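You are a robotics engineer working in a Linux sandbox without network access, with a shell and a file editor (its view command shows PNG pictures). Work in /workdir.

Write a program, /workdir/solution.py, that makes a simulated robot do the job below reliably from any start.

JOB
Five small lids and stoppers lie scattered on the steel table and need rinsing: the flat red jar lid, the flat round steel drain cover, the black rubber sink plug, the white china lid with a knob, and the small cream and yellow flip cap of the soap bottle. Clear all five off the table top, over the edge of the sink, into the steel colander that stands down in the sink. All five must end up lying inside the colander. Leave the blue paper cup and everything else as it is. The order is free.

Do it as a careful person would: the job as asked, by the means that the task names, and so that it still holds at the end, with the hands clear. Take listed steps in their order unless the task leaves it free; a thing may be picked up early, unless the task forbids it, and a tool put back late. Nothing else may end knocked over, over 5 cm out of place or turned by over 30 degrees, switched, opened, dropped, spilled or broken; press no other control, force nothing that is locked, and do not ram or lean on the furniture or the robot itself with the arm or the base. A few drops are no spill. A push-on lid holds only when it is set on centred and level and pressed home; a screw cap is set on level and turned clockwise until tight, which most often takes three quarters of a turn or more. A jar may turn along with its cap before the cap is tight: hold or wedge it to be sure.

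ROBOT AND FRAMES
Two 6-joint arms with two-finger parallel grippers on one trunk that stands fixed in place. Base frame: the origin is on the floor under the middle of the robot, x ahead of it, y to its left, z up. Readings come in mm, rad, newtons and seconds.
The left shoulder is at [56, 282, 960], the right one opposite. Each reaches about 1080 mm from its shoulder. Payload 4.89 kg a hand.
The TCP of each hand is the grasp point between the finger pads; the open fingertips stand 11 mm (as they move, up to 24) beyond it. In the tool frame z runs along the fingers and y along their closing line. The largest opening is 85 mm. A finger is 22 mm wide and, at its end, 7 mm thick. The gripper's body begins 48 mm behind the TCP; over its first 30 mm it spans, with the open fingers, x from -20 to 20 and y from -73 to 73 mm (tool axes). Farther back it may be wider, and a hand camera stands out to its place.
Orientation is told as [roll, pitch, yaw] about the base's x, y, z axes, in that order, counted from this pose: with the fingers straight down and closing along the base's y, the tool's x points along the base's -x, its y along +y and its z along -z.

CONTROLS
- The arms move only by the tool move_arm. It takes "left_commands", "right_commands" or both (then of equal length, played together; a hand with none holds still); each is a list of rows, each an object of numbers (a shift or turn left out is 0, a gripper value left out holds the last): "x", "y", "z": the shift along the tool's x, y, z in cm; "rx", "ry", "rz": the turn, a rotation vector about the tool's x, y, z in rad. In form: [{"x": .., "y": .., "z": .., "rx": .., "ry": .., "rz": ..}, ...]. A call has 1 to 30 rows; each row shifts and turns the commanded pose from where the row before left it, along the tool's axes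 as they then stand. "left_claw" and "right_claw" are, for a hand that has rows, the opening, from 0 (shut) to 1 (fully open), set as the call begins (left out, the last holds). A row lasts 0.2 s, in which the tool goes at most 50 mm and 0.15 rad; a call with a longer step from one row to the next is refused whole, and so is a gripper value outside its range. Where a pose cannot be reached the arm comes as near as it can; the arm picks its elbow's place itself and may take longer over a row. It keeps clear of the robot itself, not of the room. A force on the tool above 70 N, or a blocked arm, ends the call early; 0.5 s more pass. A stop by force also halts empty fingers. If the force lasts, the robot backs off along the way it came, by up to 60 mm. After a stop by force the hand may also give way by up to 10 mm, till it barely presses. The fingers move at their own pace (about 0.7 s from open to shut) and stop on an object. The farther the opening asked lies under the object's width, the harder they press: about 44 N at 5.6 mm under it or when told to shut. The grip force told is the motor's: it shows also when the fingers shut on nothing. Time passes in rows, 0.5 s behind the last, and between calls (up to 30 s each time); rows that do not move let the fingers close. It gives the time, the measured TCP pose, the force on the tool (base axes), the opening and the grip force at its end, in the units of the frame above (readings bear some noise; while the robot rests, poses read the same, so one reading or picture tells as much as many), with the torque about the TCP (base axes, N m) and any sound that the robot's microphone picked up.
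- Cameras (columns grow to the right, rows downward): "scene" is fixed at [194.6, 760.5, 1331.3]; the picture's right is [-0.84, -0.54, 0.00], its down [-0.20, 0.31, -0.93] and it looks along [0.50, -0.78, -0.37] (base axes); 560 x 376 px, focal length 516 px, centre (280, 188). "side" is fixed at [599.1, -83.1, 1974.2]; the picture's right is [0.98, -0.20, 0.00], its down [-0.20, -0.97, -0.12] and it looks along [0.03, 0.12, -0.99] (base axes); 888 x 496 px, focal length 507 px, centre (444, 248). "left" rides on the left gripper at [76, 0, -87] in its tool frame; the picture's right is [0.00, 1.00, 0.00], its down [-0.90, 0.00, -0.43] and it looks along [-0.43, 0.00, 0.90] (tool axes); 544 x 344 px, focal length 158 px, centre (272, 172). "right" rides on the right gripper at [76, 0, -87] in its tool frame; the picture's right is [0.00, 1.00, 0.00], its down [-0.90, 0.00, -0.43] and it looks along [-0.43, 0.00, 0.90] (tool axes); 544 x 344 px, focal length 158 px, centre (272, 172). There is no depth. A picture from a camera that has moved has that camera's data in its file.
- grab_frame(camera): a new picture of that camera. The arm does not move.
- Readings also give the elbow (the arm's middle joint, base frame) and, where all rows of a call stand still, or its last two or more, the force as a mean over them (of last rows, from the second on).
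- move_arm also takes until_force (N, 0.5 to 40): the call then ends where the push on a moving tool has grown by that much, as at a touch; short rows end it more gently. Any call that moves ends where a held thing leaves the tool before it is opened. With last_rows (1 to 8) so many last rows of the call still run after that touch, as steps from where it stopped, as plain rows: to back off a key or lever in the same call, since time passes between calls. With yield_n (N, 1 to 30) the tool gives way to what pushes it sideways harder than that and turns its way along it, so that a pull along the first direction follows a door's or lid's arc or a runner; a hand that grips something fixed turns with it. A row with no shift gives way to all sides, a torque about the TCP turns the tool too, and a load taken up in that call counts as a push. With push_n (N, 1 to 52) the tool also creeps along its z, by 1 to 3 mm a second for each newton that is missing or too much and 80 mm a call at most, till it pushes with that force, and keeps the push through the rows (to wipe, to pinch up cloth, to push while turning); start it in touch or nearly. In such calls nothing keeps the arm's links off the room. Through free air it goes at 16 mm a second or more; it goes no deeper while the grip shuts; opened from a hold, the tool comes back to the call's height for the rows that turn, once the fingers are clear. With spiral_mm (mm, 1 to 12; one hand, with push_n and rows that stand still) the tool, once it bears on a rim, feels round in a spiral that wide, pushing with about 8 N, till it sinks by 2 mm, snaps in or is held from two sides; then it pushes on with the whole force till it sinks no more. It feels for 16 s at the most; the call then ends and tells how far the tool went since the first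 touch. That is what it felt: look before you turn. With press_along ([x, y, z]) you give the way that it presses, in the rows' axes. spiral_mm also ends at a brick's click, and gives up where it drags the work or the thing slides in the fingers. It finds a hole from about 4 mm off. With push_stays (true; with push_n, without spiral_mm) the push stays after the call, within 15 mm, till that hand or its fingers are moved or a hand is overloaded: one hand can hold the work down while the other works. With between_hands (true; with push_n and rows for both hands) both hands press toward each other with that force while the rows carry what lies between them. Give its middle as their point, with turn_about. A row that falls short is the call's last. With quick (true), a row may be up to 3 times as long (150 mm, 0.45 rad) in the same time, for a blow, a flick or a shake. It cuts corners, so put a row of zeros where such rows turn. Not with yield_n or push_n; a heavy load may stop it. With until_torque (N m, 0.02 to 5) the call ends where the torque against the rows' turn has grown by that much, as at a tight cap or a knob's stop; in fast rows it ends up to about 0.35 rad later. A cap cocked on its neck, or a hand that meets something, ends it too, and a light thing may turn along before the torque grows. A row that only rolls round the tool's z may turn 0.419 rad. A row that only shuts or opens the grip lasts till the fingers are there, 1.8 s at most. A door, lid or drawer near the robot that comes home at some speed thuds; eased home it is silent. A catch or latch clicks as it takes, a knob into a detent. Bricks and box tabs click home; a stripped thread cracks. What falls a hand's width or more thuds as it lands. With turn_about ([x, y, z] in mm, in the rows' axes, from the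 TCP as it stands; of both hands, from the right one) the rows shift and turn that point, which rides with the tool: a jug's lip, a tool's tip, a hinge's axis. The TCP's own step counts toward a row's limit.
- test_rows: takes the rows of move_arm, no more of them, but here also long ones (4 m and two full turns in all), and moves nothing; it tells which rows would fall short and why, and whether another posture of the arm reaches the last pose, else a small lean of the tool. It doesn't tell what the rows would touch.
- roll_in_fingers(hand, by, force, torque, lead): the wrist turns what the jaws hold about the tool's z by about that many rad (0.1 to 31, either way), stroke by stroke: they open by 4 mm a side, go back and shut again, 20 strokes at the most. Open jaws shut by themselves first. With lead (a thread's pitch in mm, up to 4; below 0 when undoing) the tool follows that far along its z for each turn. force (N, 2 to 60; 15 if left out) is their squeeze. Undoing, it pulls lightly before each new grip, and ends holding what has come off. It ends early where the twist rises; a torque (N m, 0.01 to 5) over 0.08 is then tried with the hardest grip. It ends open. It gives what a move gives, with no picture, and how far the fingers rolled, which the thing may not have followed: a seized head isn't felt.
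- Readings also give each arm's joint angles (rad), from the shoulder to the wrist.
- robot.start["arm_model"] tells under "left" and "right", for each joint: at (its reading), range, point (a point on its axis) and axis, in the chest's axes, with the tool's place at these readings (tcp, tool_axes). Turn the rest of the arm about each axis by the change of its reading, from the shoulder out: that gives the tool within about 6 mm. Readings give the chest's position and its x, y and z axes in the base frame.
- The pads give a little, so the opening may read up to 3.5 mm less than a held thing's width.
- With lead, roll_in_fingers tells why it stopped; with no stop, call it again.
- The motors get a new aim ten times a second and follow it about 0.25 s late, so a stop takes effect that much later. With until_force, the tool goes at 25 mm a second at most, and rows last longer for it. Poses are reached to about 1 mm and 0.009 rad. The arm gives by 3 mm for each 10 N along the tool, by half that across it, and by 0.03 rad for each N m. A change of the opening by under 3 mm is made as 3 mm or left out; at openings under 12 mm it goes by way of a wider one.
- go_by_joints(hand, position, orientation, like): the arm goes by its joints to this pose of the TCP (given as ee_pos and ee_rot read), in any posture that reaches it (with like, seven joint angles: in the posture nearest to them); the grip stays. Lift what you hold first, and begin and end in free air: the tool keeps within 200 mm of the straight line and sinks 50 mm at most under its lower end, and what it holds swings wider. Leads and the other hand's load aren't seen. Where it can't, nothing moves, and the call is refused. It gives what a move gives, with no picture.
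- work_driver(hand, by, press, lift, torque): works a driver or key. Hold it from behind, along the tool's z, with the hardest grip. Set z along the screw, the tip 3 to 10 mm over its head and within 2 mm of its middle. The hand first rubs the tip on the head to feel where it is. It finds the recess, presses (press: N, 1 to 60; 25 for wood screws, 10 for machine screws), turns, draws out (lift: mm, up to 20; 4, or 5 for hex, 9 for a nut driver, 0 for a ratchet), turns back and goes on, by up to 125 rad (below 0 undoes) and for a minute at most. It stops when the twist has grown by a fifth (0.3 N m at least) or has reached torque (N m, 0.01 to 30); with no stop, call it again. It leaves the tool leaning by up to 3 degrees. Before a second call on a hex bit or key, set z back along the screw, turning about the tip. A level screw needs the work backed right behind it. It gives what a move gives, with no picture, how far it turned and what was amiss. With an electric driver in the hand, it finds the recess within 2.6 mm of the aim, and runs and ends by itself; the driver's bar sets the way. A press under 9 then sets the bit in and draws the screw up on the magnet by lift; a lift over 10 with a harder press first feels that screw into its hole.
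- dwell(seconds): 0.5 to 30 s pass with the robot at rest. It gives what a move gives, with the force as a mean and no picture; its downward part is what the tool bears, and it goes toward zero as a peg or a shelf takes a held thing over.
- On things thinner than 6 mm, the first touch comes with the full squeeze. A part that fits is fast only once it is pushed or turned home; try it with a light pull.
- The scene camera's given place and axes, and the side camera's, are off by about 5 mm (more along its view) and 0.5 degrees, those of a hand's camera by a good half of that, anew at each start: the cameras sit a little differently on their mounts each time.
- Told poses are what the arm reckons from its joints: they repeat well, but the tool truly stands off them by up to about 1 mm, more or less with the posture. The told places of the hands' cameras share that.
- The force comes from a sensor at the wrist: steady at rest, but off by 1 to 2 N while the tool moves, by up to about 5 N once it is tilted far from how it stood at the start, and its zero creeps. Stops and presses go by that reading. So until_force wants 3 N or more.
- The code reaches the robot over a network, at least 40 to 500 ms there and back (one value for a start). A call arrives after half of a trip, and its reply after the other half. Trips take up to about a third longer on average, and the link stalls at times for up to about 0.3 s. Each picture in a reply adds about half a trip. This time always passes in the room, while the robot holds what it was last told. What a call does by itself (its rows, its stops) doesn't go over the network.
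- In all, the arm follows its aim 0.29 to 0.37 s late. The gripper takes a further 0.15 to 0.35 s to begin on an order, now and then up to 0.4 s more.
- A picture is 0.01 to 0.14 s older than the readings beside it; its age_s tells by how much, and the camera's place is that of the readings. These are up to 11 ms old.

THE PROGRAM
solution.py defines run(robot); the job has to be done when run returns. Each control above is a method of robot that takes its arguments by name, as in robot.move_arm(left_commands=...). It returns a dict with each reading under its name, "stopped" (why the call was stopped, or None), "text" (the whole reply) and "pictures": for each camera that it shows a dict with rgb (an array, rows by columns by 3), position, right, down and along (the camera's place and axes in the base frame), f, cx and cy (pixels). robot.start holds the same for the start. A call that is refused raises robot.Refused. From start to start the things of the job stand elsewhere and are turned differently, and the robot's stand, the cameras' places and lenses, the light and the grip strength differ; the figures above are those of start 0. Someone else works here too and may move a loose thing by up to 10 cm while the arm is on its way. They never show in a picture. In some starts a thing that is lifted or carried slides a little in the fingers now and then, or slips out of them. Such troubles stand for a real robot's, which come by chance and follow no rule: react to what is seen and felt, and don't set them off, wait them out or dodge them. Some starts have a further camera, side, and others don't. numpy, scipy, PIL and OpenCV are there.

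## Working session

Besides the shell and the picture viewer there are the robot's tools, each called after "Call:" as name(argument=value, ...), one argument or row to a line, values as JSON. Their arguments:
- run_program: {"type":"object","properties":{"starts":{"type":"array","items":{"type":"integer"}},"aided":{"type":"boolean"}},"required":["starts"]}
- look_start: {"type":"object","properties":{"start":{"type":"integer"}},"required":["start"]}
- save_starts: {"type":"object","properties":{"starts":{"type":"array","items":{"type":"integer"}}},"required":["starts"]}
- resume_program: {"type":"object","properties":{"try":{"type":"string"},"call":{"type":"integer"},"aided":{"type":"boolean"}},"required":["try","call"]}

Start 0 reads:
clock: 0.0
left_ee_pos: [489.8, 272.2, 1206.8]
left_ee_rot: [0.001, 0.002, -0.002]
left_ft_force: [0.0, 0.0, 0.0]
left_wrist_torque: [0.0, 0.0, 0.0]
left_width: 85.2
left_gripper_force: 0.0
left_joint angles: [0.031, -0.122, 0.0, 1.52, 1.396, 1.573, 0.031]
left_elbow: [8.0, 415.1, 1382.1]
right_ee_pos: [453.0, -140.8, 1219.2]
right_ee_rot: [0.0, -0.002, 0.0]
right_ft_force: [0.0, 0.0, 0.0]
right_wrist_torque: [0.0, 0.0, 0.0]
right_width: 85.2
right_gripper_force: 0.1
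right_joint angles: [0.337, -0.051, 0.0, 1.424, 1.375, 1.571, 0.337]
right_elbow: [37.0, -420.1, 1383.9]
chest position: [-0.2, 0.1, 960.0]
chest axes: [[1.0, 0.0, 0.0], [0.0, 1.0, 0.0], [0.0, 0.0, 1.0]]
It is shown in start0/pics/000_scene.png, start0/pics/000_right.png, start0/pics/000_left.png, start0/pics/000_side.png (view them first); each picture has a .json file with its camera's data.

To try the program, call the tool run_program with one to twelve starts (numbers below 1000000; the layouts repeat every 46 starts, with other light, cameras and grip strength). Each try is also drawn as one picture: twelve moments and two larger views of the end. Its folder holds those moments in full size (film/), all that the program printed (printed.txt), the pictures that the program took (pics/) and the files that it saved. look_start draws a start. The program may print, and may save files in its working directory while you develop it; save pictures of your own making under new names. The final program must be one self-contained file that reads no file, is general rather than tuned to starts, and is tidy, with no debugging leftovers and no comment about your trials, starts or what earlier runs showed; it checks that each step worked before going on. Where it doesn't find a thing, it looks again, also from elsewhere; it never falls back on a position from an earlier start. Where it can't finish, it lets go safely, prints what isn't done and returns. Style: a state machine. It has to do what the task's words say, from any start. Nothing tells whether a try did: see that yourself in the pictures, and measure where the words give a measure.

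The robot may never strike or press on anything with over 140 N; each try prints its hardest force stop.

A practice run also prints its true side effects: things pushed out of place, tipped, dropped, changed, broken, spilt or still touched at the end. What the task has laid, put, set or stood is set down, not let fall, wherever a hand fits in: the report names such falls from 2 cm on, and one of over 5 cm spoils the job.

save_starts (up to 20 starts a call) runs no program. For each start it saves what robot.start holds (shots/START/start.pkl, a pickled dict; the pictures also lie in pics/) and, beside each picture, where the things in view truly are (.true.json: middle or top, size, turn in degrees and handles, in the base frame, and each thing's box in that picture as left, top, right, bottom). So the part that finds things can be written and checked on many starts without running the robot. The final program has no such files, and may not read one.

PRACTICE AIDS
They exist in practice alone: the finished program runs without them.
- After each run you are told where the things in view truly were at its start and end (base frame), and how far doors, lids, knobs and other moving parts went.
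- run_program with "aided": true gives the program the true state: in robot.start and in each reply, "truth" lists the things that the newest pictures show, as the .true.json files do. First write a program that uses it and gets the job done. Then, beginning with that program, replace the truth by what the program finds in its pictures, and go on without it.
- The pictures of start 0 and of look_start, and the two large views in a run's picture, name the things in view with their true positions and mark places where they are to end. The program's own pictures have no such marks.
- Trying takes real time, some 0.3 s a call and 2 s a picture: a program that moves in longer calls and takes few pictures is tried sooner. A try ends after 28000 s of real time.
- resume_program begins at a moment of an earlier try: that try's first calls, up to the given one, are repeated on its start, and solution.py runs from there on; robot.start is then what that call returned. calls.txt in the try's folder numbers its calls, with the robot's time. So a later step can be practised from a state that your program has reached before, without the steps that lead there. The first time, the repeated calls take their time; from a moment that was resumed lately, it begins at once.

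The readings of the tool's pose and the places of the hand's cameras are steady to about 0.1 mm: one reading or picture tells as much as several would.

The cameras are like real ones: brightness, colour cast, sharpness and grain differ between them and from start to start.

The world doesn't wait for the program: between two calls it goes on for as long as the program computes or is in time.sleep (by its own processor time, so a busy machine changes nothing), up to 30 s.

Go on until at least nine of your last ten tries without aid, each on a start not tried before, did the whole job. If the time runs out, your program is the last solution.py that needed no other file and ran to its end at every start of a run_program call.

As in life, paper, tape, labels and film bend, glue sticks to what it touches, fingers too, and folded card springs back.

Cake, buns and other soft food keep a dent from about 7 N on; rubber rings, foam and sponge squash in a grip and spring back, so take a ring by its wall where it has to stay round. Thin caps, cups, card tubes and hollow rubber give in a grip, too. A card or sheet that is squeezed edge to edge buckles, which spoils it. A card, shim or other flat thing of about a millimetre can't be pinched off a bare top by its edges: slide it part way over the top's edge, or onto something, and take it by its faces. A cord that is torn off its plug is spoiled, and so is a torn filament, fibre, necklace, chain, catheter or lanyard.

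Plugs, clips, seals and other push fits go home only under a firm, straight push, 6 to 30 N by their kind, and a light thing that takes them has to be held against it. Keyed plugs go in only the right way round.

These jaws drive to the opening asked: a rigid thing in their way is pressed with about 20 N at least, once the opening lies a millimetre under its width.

```bash
cd /workdir; ls -laR . | head -50; cat start0/pics/*.json; nproc; python3 -c "import cv2, numpy, scipy; print(cv2.__version__, numpy.__version__, scipy.__version__)"; pip list 2>/dev/null
```

```text
.:
total 16
drwxr-xr-x  4 agent agent 4096 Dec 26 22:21 .
drwxr-xr-x 22 root  root  4096 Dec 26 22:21 ..
drwxr-xr-x  2 agent agent 4096 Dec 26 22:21 pics
drwxr-xr-x  3 agent agent 4096 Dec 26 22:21 start0

./pics:
total 8
drwxr-xr-x 2 agent agent 4096 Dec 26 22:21 .
drwxr-xr-x 4 agent agent 4096 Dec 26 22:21 ..

./start0:
total 12
drwxr-xr-x 3 agent agent 4096 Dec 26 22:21 .
drwxr-xr-x 4 agent agent 4096 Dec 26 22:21 ..
drwxr-xr-x 2 agent agent 4096 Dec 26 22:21 pics

./start0/pics:
total 1432
drwxr-xr-x 2 agent agent   4096 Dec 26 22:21 .
drwxr-xr-x 3 agent agent   4096 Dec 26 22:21 ..
-rw-r--r-- 1 agent agent    192 Jan  1  1970 000_left.json
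-rw-r--r-- 1 agent agent 253644 Jan  1  1970 000_left.png
-rw-r--r-- 1 agent agent    191 Jan  1  1970 000_right.json
-rw-r--r-- 1 agent agent 268978 Jan  1  1970 000_right.png
-rw-r--r-- 1 agent agent    195 Jan  1  1970 000_scene.json
-rw-r--r-- 1 agent agent 258076 Jan  1  1970 000_scene.png
-rw-r--r-- 1 agent agent    196 Jan  1  1970 000_side.json
-rw-r--r-- 1 agent agent 651944 Jan  1  1970 000_side.png
{"position": [413.5, 273.4, 1294.6], "right": [0.001, 1.0, 0.0009], "down": [0.9031, -0.0014, 0.4295], "along": [0.4295, 0.0003, -0.9031], "f": 158.2, "cx": 272.0, "cy": 172.0, "age_s": 0.026}{"position": [377.5, -140.5, 1304.9], "right": [-0.0, 1.0, -0.0002], "down": [0.902, 0.0001, 0.4316], "along": [0.4316, -0.0002, -0.902], "f": 158.2, "cx": 272.0, "cy": 172.0, "age_s": 0.032}{"position": [194.6, 760.5, 1331.3], "right": [-0.843, -0.538, 0.0], "down": [-0.1967, 0.3082, -0.9308], "along": [0.5007, -0.7846, -0.3656], "f": 516.5, "cx": 280.0, "cy": 188.0, "age_s": 0.074}{"position": [599.1, -83.1, 1974.2], "right": [0.9788, -0.2049, 0.0], "down": [-0.2034, -0.9714, -0.1228], "along": [0.0252, 0.1202, -0.9924], "f": 507.0, "cx": 444.0, "cy": 248.0, "age_s": 0.037}2
4.12.0 2.3.5 1.16.1
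```

View /workdir/start0/pics/000_scene.png

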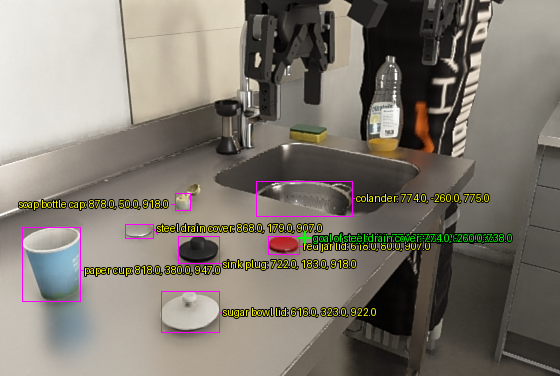

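View /workdir/start0/pics/000_side.png

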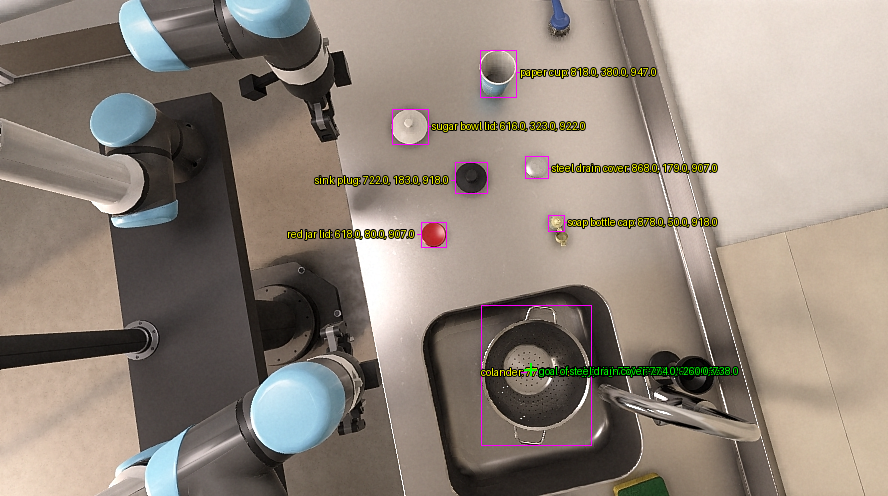

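View /workdir/start0/pics/000_left.png

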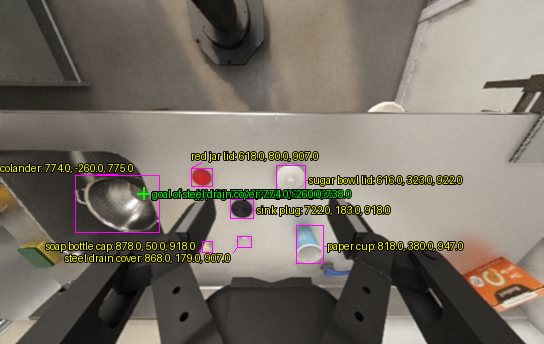

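View /workdir/start0/pics/000_right.png

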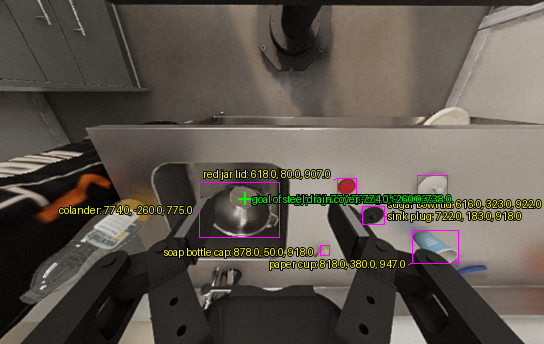

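Call:
save_starts(
  starts=[0,1,2,3,4,5,6,7,8,9,10,11,12,13,14,15,16,17,18,19],
)

```text
shots/0: start.pkl, pics/000_scene.true.json, pics/000_right.true.json, pics/000_left.true.json, pics/000_side.true.json
shots/1: start.pkl, pics/000_scene.true.json, pics/000_right.true.json, pics/000_left.true.json, pics/000_side.true.json
shots/2: start.pkl, pics/000_scene.true.json, pics/000_right.true.json, pics/000_left.true.json, pics/000_side.true.json
shots/3: start.pkl, pics/000_scene.true.json, pics/000_right.true.json, pics/000_left.true.json, pics/000_side.true.json
shots/4: start.pkl, pics/000_scene.true.json, pics/000_right.true.json, pics/000_left.true.json, pics/000_side.true.json
shots/5: start.pkl, pics/000_scene.true.json, pics/000_right.true.json, pics/000_left.true.json, pics/000_side.true.json
shots/6: start.pkl, pics/000_scene.true.json, pics/000_right.true.json, pics/000_left.true.json, pics/000_side.true.json
shots/7: start.pkl, pics/000_scene.true.json, pics/000_right.true.json, pics/000_left.true.json, pics/000_side.true.json
shots/8: start.pkl, pics/000_scene.true.json, pics/000_right.true.json, pics/000_left.true.json, pics/000_side.true.json
shots/9: start.pkl, pics/000_scene.true.json, pics/000_right.true.json, pics/000_left.true.json, pics/000_side.true.json
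shots/10: start.pkl, pics/000_scene.true.json, pics/000_right.true.json, pics/000_left.true.json, pics/000_side.true.json
shots/11: start.pkl, pics/000_scene.true.json, pics/000_right.true.json, pics/000_left.true.json, pics/000_side.true.json
shots/12: start.pkl, pics/000_scene.true.json, pics/000_right.true.json, pics/000_left.true.json, pics/000_side.true.json
shots/13: start.pkl, pics/000_scene.true.json, pics/000_right.true.json, pics/000_left.true.json, pics/000_side.true.json
shots/14: start.pkl, pics/000_scene.true.json, pics/000_right.true.json, pics/000_left.true.json, pics/000_side.true.json
shots/15: start.pkl, pics/000_scene.true.json, pics/000_right.true.json, pics/000_left.true.json, pics/000_side.true.json
shots/16: start.pkl, pics/000_scene.true.json, pics/000_right.true.json, pics/000_left.true.json, pics/000_side.true.json
shots/17: start.pkl, pics/000_scene.true.json, pics/000_right.true.json, pics/000_left.true.json, pics/000_side.true.json
shots/18: start.pkl, pics/000_scene.true.json, pics/000_right.true.json, pics/000_left.true.json, pics/000_side.true.json
shots/19: start.pkl, pics/000_scene.true.json, pics/000_right.true.json, pics/000_left.true.json, pics/000_side.true.json
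```

```bash
cd /workdir; ls -R shots/0 shots/1; cat shots/0/pics/000_side.true.json; echo; cat shots/0/pics/000_left.true.json; python3 -c "
import pickle
s=pickle.load(open('shots/0/start.pkl','rb'))
for k,v in s.items():
    if k=='pictures':
        for c,p in v.items(): print(c,{a:(b if a!='rgb' else b.shape) for a,b in p.items()})
    else: print(k,':',v)
"
```

```text
shots/0:
pics
start.pkl

shots/0/pics:
000_left.json
000_left.png
000_left.true.json
000_right.json
000_right.png
000_right.true.json
000_scene.json
000_scene.png
000_scene.true.json
000_side.json
000_side.png
000_side.true.json

shots/1:
pics
start.pkl

shots/1/pics:
000_left.json
000_left.png
000_left.true.json
000_right.json
000_right.png
000_right.true.json
000_scene.json
000_scene.png
000_scene.true.json
000_side.json
000_side.png
000_side.true.json
{"time_s": 0.0, "things": [{"name": "sink plug", "centre": [722.0, 183.0, 918.0], "size": [68.0, 68.0, 29.0], "yaw": 8.0, "tilt": 0, "foot_top_z": [904.0, 933.0], "handles": [[722.0, 183.0, 925.0]], "box": [455, 162, 487, 193]}, {"name": "colander", "centre": [774.0, -260.0, 775.0], "size": [300.0, 236.0, 125.0], "yaw": 71.0, "tilt": 0, "foot_top_z": [713.0, 838.0], "handles": [[823.0, -121.0, 834.0], [725.0, -399.0, 834.0]], "box": [481, 305, 591, 445]}, {"name": "sugar bowl lid", "centre": [616.0, 323.0, 922.0], "size": [78.0, 78.0, 36.0], "yaw": 62.0, "tilt": 0, "foot_top_z": [904.0, 940.0], "handles": [[616.0, 323.0, 936.0]], "box": [392, 109, 428, 144]}, {"name": "soap bottle cap", "centre": [878.0, 50.0, 918.0], "size": [30.0, 30.0, 29.0], "yaw": -90.0, "tilt": 0, "foot_top_z": [904.0, 933.0], "box": [548, 215, 564, 231]}, {"name": "red jar lid", "centre": [618.0, 80.0, 907.0], "size": [53.0, 53.0, 7.0], "yaw": -90.0, "tilt": 0, "foot_top_z":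 [904.0, 911.0], "box": [421, 222, 446, 247]}, {"name": "steel drain cover", "centre": [868.0, 179.0, 907.0], "size": [49.0, 49.0, 6.0], "yaw": -22.0, "tilt": 0, "foot_top_z": [904.0, 910.0], "box": [525, 156, 548, 178]}, {"name": "paper cup", "centre": [818.0, 380.0, 947.0], "size": [71.0, 71.0, 85.0], "yaw": -90.0, "tilt": 0, "foot_top_z": [904.0, 989.0], "box": [480, 50, 516, 97]}]}
{"time_s": 0.0, "things": [{"name": "sink plug", "centre": [722.0, 183.0, 918.0], "size": [68.0, 68.0, 29.0], "yaw": 8.0, "tilt": 0, "foot_top_z": [904.0, 933.0], "handles": [[722.0, 183.0, 925.0]], "box": [230, 199, 253, 218]}, {"name": "colander", "centre": [774.0, -260.0, 775.0], "size": [300.0, 236.0, 125.0], "yaw": 71.0, "tilt": 0, "foot_top_z": [713.0, 838.0], "handles": [[823.0, -121.0, 834.0], [725.0, -399.0, 834.0]], "box": [75, 175, 159, 232]}, {"name": "sugar bowl lid", "centre": [616.0, 323.0, 922.0], "size": [78.0, 78.0, 36.0], "yaw": 62.0, "tilt": 0, "foot_top_z": [904.0, 940.0], "handles": [[616.0, 323.0, 936.0]], "box": [276, 165, 305, 190]}, {"name": "soap bottle cap", "centre": [878.0, 50.0, 918.0], "size": [30.0, 30.0, 29.0], "yaw": -90.0, "tilt": 0, "foot_top_z": [904.0, 933.0], "box": [202, 241, 212, 252]}, {"name": "red jar lid", "centre": [618.0, 80.0, 907.0], "size": [53.0, 53.0, 7.0], "yaw": -90.0, "tilt": 0, "foot_top_z": [904.0, 911.0], "box": [191, 168, 212, 186]}, {"name": "steel drain cover", "centre": [868.0, 179.0, 907.0], "size": [49.0, 49.0, 6.0], "yaw": -22.0, "tilt": 0, "foot_top_z": [904.0, 910.0], "box": [237, 236, 251, 247]}, {"name": "paper cup", "centre": [818.0, 380.0, 947.0], "size": [71.0, 71.0, 85.0], "yaw": -90.0, "tilt": 0, "foot_top_z": [904.0, 989.0], "box": [296, 225, 323, 263]}]}stopped : None
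text : clock: 0.0
left_ee_pos: [489.8, 272.2, 1206.8]
left_ee_rot: [0.001, 0.002, -0.002]
left_ft_force: [0.0, 0.0, 0.0]
left_wrist_torque: [0.0, 0.0, 0.0]
left_width: 85.2
left_gripper_force: 0.0
left_joint angles: [0.031, -0.122, 0.0, 1.52, 1.396, 1.573, 0.031]
left_elbow: [8.0, 415.1, 1382.1]
right_ee_pos: [453.0, -140.8, 1219.2]
right_ee_rot: [0.0, -0.002, 0.0]
right_ft_force: [0.0, 0.0, 0.0]
right_wrist_torque: [0.0, 0.0, 0.0]
right_width: 85.2
right_gripper_force: 0.1
right_joint angles: [0.337, -0.051, 0.0, 1.424, 1.375, 1.571, 0.337]
right_elbow: [37.0, -420.1, 1383.9]
chest position: [-0.2, 0.1, 960.0]
chest axes: [[1.0, 0.0, 0.0], [0.0, 1.0, 0.0], [0.0, 0.0, 1.0]]
clock : 0.0
left_ee_pos : [489.8, 272.2, 1206.8]
left_ee_rot : [0.001, 0.002, -0.002]
left_ft_force : [0.0, 0.0, 0.0]
left_wrist_torque : [0.0, 0.0, 0.0]
left_width : 85.2
left_gripper_force : 0.0
left_joint angles : [0.031, -0.122, 0.0, 1.52, 1.396, 1.573, 0.031]
left_elbow : [8.0, 415.1, 1382.1]
right_ee_pos : [453.0, -140.8, 1219.2]
right_ee_rot : [0.0, -0.002, 0.0]
right_ft_force : [0.0, 0.0, 0.0]
right_wrist_torque : [0.0, 0.0, 0.0]
right_width : 85.2
right_gripper_force : 0.1
right_joint angles : [0.337, -0.051, 0.0, 1.424, 1.375, 1.571, 0.337]
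right_elbow : [37.0, -420.1, 1383.9]
chest position : [-0.2, 0.1, 960.0]
chest axes : [[1.0, 0.0, 0.0], [0.0, 1.0, 0.0], [0.0, 0.0, 1.0]]
scene {'position': array([ 194.6,  760.5, 1331.3]), 'right': array([-0.843, -0.538,  0.   ]), 'down': array([-0.1967,  0.3082, -0.9308]), 'along': array([ 0.5007, -0.7846, -0.3656]), 'f': 516.5, 'cx': 280.0, 'cy': 188.0, 'age_s': 0.074, 'rgb': (376, 560, 3)}
right {'position': array([ 377.5, -140.5, 1304.9]), 'right': array([-0.e+00,  1.e+00, -2.e-04]), 'down': array([9.020e-01, 1.000e-04, 4.316e-01]), 'along': array([ 4.316e-01, -2.000e-04, -9.020e-01]), 'f': 158.2, 'cx': 272.0, 'cy': 172.0, 'age_s': 0.032, 'rgb': (344, 544, 3)}
left {'position': array([ 413.5,  273.4, 1294.6]), 'right': array([1.e-03, 1.e+00, 9.e-04]), 'down': array([ 0.9031, -0.0014,  0.4295]), 'along': array([ 4.295e-01,  3.000e-04, -9.031e-01]), 'f': 158.2, 'cx': 272.0, 'cy': 172.0, 'age_s': 0.026, 'rgb': (344, 544, 3)}
side {'position': array([ 599.1,  -83.1, 1974.2]), 'right': array([ 0.9788, -0.2049,  0.    ]), 'down': array([-0.2034, -0.9714, -0.1228]), 'along': array([ 0.0252,  0.1202, -0.9924]), 'f': 507.0, 'cx': 444.0, 'cy': 248.0, 'age_s': 0.037, 'rgb': (496, 888, 3)}
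arm_model : {'left': {'at': [0.03211, -0.12165, 0.0, 1.52018, 1.39714, 1.57184, 0.03124], 'range': [[-2.96706, 2.96706], [-1.65806, 1.95477], [0.0, 0.0], [0.03491, 2.86234], [-1.15192, 4.76475], [-2.96706, 2.96706], [-3.05433, 3.05433]], 'point': [[60.0, 420.0, 0.0], [55.6, 282.1, 0.0], [55.6, 282.1, 0.0], [8.2, 414.7, 421.9], [394.2, 402.2, 489.0], [390.1, 275.3, 489.0], [489.9, 272.2, 388.9]], 'axis': [[0.0, 0.0, -1.0], [0.0322, 0.9995, 0.0], [0.0, 0.0, 0.0], [0.0322, 0.9995, 0.0], [-0.0322, -0.9995, 0.0], [0.9995, -0.0322, -0.0015], [0.0015, -0.001, 1.0]], 'slides': [False, False, False, False, False, False, False], 'tcp': [489.7, 272.3, 246.8], 'tool_axes': [[-1.0, 0.0009, 0.0015], [0.0009, 1.0, 0.001], [-0.0015, 0.001, -1.0]]}, 'right': {'at': [0.33615, -0.05061, 0.0, 1.42454, 1.37514, 1.57132, 0.33615], 'range': [[-2.96706, 2.96706], [-1.65806, 1.95477], [0.0, 0.0], [0.03491, 2.86234], [-1.15192, 4.76475], [-2.96706, 2.96706], [-3.05433, 3.05433]], 'point': [[60.0, -420.0, 0.0], [14.5, -289.7, 0.0], [14.5, -289.7, 0.0], [37.4, -420.5, 424.5], [400.4, -293.7, 501.1], [358.5, -173.8, 501.1], [453.0, -140.8, 401.2]], 'axis': [[0.0, 0.0, 1.0], [-0.3298, 0.944, 0.0], [0.0, 0.0, 0.0], [-0.3298, 0.944, 0.0], [0.3298, -0.944, 0.0], [-0.944, -0.3298, -0.0011], [0.0011, -0.0001, -1.0]], 'slides': [False, False, False, False, False, False, False], 'tcp': [453.2, -140.8, 259.1], 'tool_axes': [[-1.0, 0.0, -0.0011], [0.0, 1.0, -0.0001], [0.0011, -0.0001, -1.0]]}}
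```

Call:
save_starts(
  starts=[20,21,22,23,24,25,26,27,28,29],
)

```text
shots/20: start.pkl, pics/000_scene.true.json, pics/000_right.true.json, pics/000_left.true.json, pics/000_side.true.json
shots/21: start.pkl, pics/000_scene.true.json, pics/000_right.true.json, pics/000_left.true.json, pics/000_side.true.json
shots/22: start.pkl, pics/000_scene.true.json, pics/000_right.true.json, pics/000_left.true.json, pics/000_side.true.json
shots/23: start.pkl, pics/000_scene.true.json, pics/000_right.true.json, pics/000_left.true.json, pics/000_side.true.json
shots/24: start.pkl, pics/000_scene.true.json, pics/000_right.true.json, pics/000_left.true.json, pics/000_side.true.json
shots/25: start.pkl, pics/000_scene.true.json, pics/000_right.true.json, pics/000_left.true.json, pics/000_side.true.json
shots/26: start.pkl, pics/000_scene.true.json, pics/000_right.true.json, pics/000_left.true.json, pics/000_side.true.json
shots/27: start.pkl, pics/000_scene.true.json, pics/000_right.true.json, pics/000_left.true.json, pics/000_side.true.json
shots/28: start.pkl, pics/000_scene.true.json, pics/000_right.true.json, pics/000_left.true.json, pics/000_side.true.json
shots/29: start.pkl, pics/000_scene.true.json, pics/000_right.true.json, pics/000_left.true.json, pics/000_side.true.json
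```

```bash
cd /workdir; cat > summ.py <<'E'
import json,glob,pickle,sys
for i in range(30):
    s=pickle.load(open(f'shots/{i}/start.pkl','rb'))
    th={}
    for f in glob.glob(f'shots/{i}/pics/*.true.json'):
        for t in json.load(open(f))['things']: th[t['name']]=t
    print(i,list(s['pictures']),s['left_ee_pos'],s['right_ee_pos'],s['chest position'], s['pictures']['left']['f'],s['pictures']['right']['f'],s['pictures']['left']['rgb'].shape, s['pictures']['scene']['position'])
    for n in sorted(th): t=th[n]; print('    ',n,t['centre'],t['size'],t['yaw'],t['tilt'],t['foot_top_z'])
E
python3 summ.py
```

```text
0 ['scene', 'right', 'left', 'side'] [489.8, 272.2, 1206.8] [453.0, -140.8, 1219.2] [-0.2, 0.1, 960.0] 158.2 158.2 (344, 544, 3) [ 194.6  760.5 1331.3]
     colander [774.0, -260.0, 775.0] [300.0, 236.0, 125.0] 71.0 0 [713.0, 838.0]
     paper cup [818.0, 380.0, 947.0] [71.0, 71.0, 85.0] -90.0 0 [904.0, 989.0]
     red jar lid [618.0, 80.0, 907.0] [53.0, 53.0, 7.0] -90.0 0 [904.0, 911.0]
     sink plug [722.0, 183.0, 918.0] [68.0, 68.0, 29.0] 8.0 0 [904.0, 933.0]
     soap bottle cap [878.0, 50.0, 918.0] [30.0, 30.0, 29.0] -90.0 0 [904.0, 933.0]
     steel drain cover [868.0, 179.0, 907.0] [49.0, 49.0, 6.0] -22.0 0 [904.0, 910.0]
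     sugar bowl lid [616.0, 323.0, 922.0] [78.0, 78.0, 36.0] 62.0 0 [904.0, 940.0]
1 ['scene', 'right', 'left', 'side'] [482.1, 286.5, 1217.2] [543.4, -138.0, 1131.2] [-0.1, -0.1, 960.2] 158.2 158.2 (344, 544, 3) [ 343.  -908.7 1206.3]
     colander [837.0, -194.0, 775.0] [300.0, 236.0, 125.0] -27.0 0 [713.0, 838.0]
     red jar lid [703.0, 130.0, 907.0] [53.0, 53.0, 7.0] -90.0 0 [904.0, 911.0]
     sink plug [804.0, 190.0, 918.0] [68.0, 68.0, 29.0] -105.0 0 [904.0, 933.0]
     soap bottle cap [963.0, 100.0, 918.0] [30.0, 30.0, 29.0] -90.0 0 [904.0, 933.0]
     steel drain cover [1005.0, 185.0, 907.0] [49.0, 49.0, 6.0] 81.0 0 [904.0, 910.0]
     sugar bowl lid [569.0, 246.0, 922.0] [78.0, 78.0, 36.0] -1.0 0 [904.0, 940.0]
2 ['scene', 'right', 'left', 'side'] [489.8, 272.8, 1151.1] [546.3, -125.6, 1151.7] [-0.1, -0.1, 960.1] 158.2 158.2 (344, 544, 3) [  -44.6 -1015.   1274.7]
     colander [805.0, -185.0, 775.0] [300.0, 236.0, 125.0] 177.0 0 [713.0, 838.0]
     dish soap bottle [674.0, -495.0, 1029.0] [103.0, 59.0, 250.0] 60.0 0 [904.0, 1154.0]
     paper cup [778.0, 430.0, 947.0] [71.0, 71.0, 85.0] -90.0 0 [904.0, 989.0]
     red jar lid [578.0, 130.0, 907.0] [53.0, 53.0, 7.0] -90.0 0 [904.0, 911.0]
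     sink plug [719.0, 266.0, 918.0] [68.0, 68.0, 29.0] -29.0 0 [904.0, 933.0]
     soap bottle cap [838.0, 100.0, 918.0] [30.0, 30.0, 29.0] -90.0 0 [904.0, 933.0]Traceback (most recent call last):
  File "/workdir/summ.py", line 8, in <module>
    for n in sorted(th): t=th[n]; print('    ',n,t['centre'],t['size'],t['yaw'],t['tilt'],t['foot_top_z'])
                                                             ~^^^^^^^^
KeyError: 'size'
```

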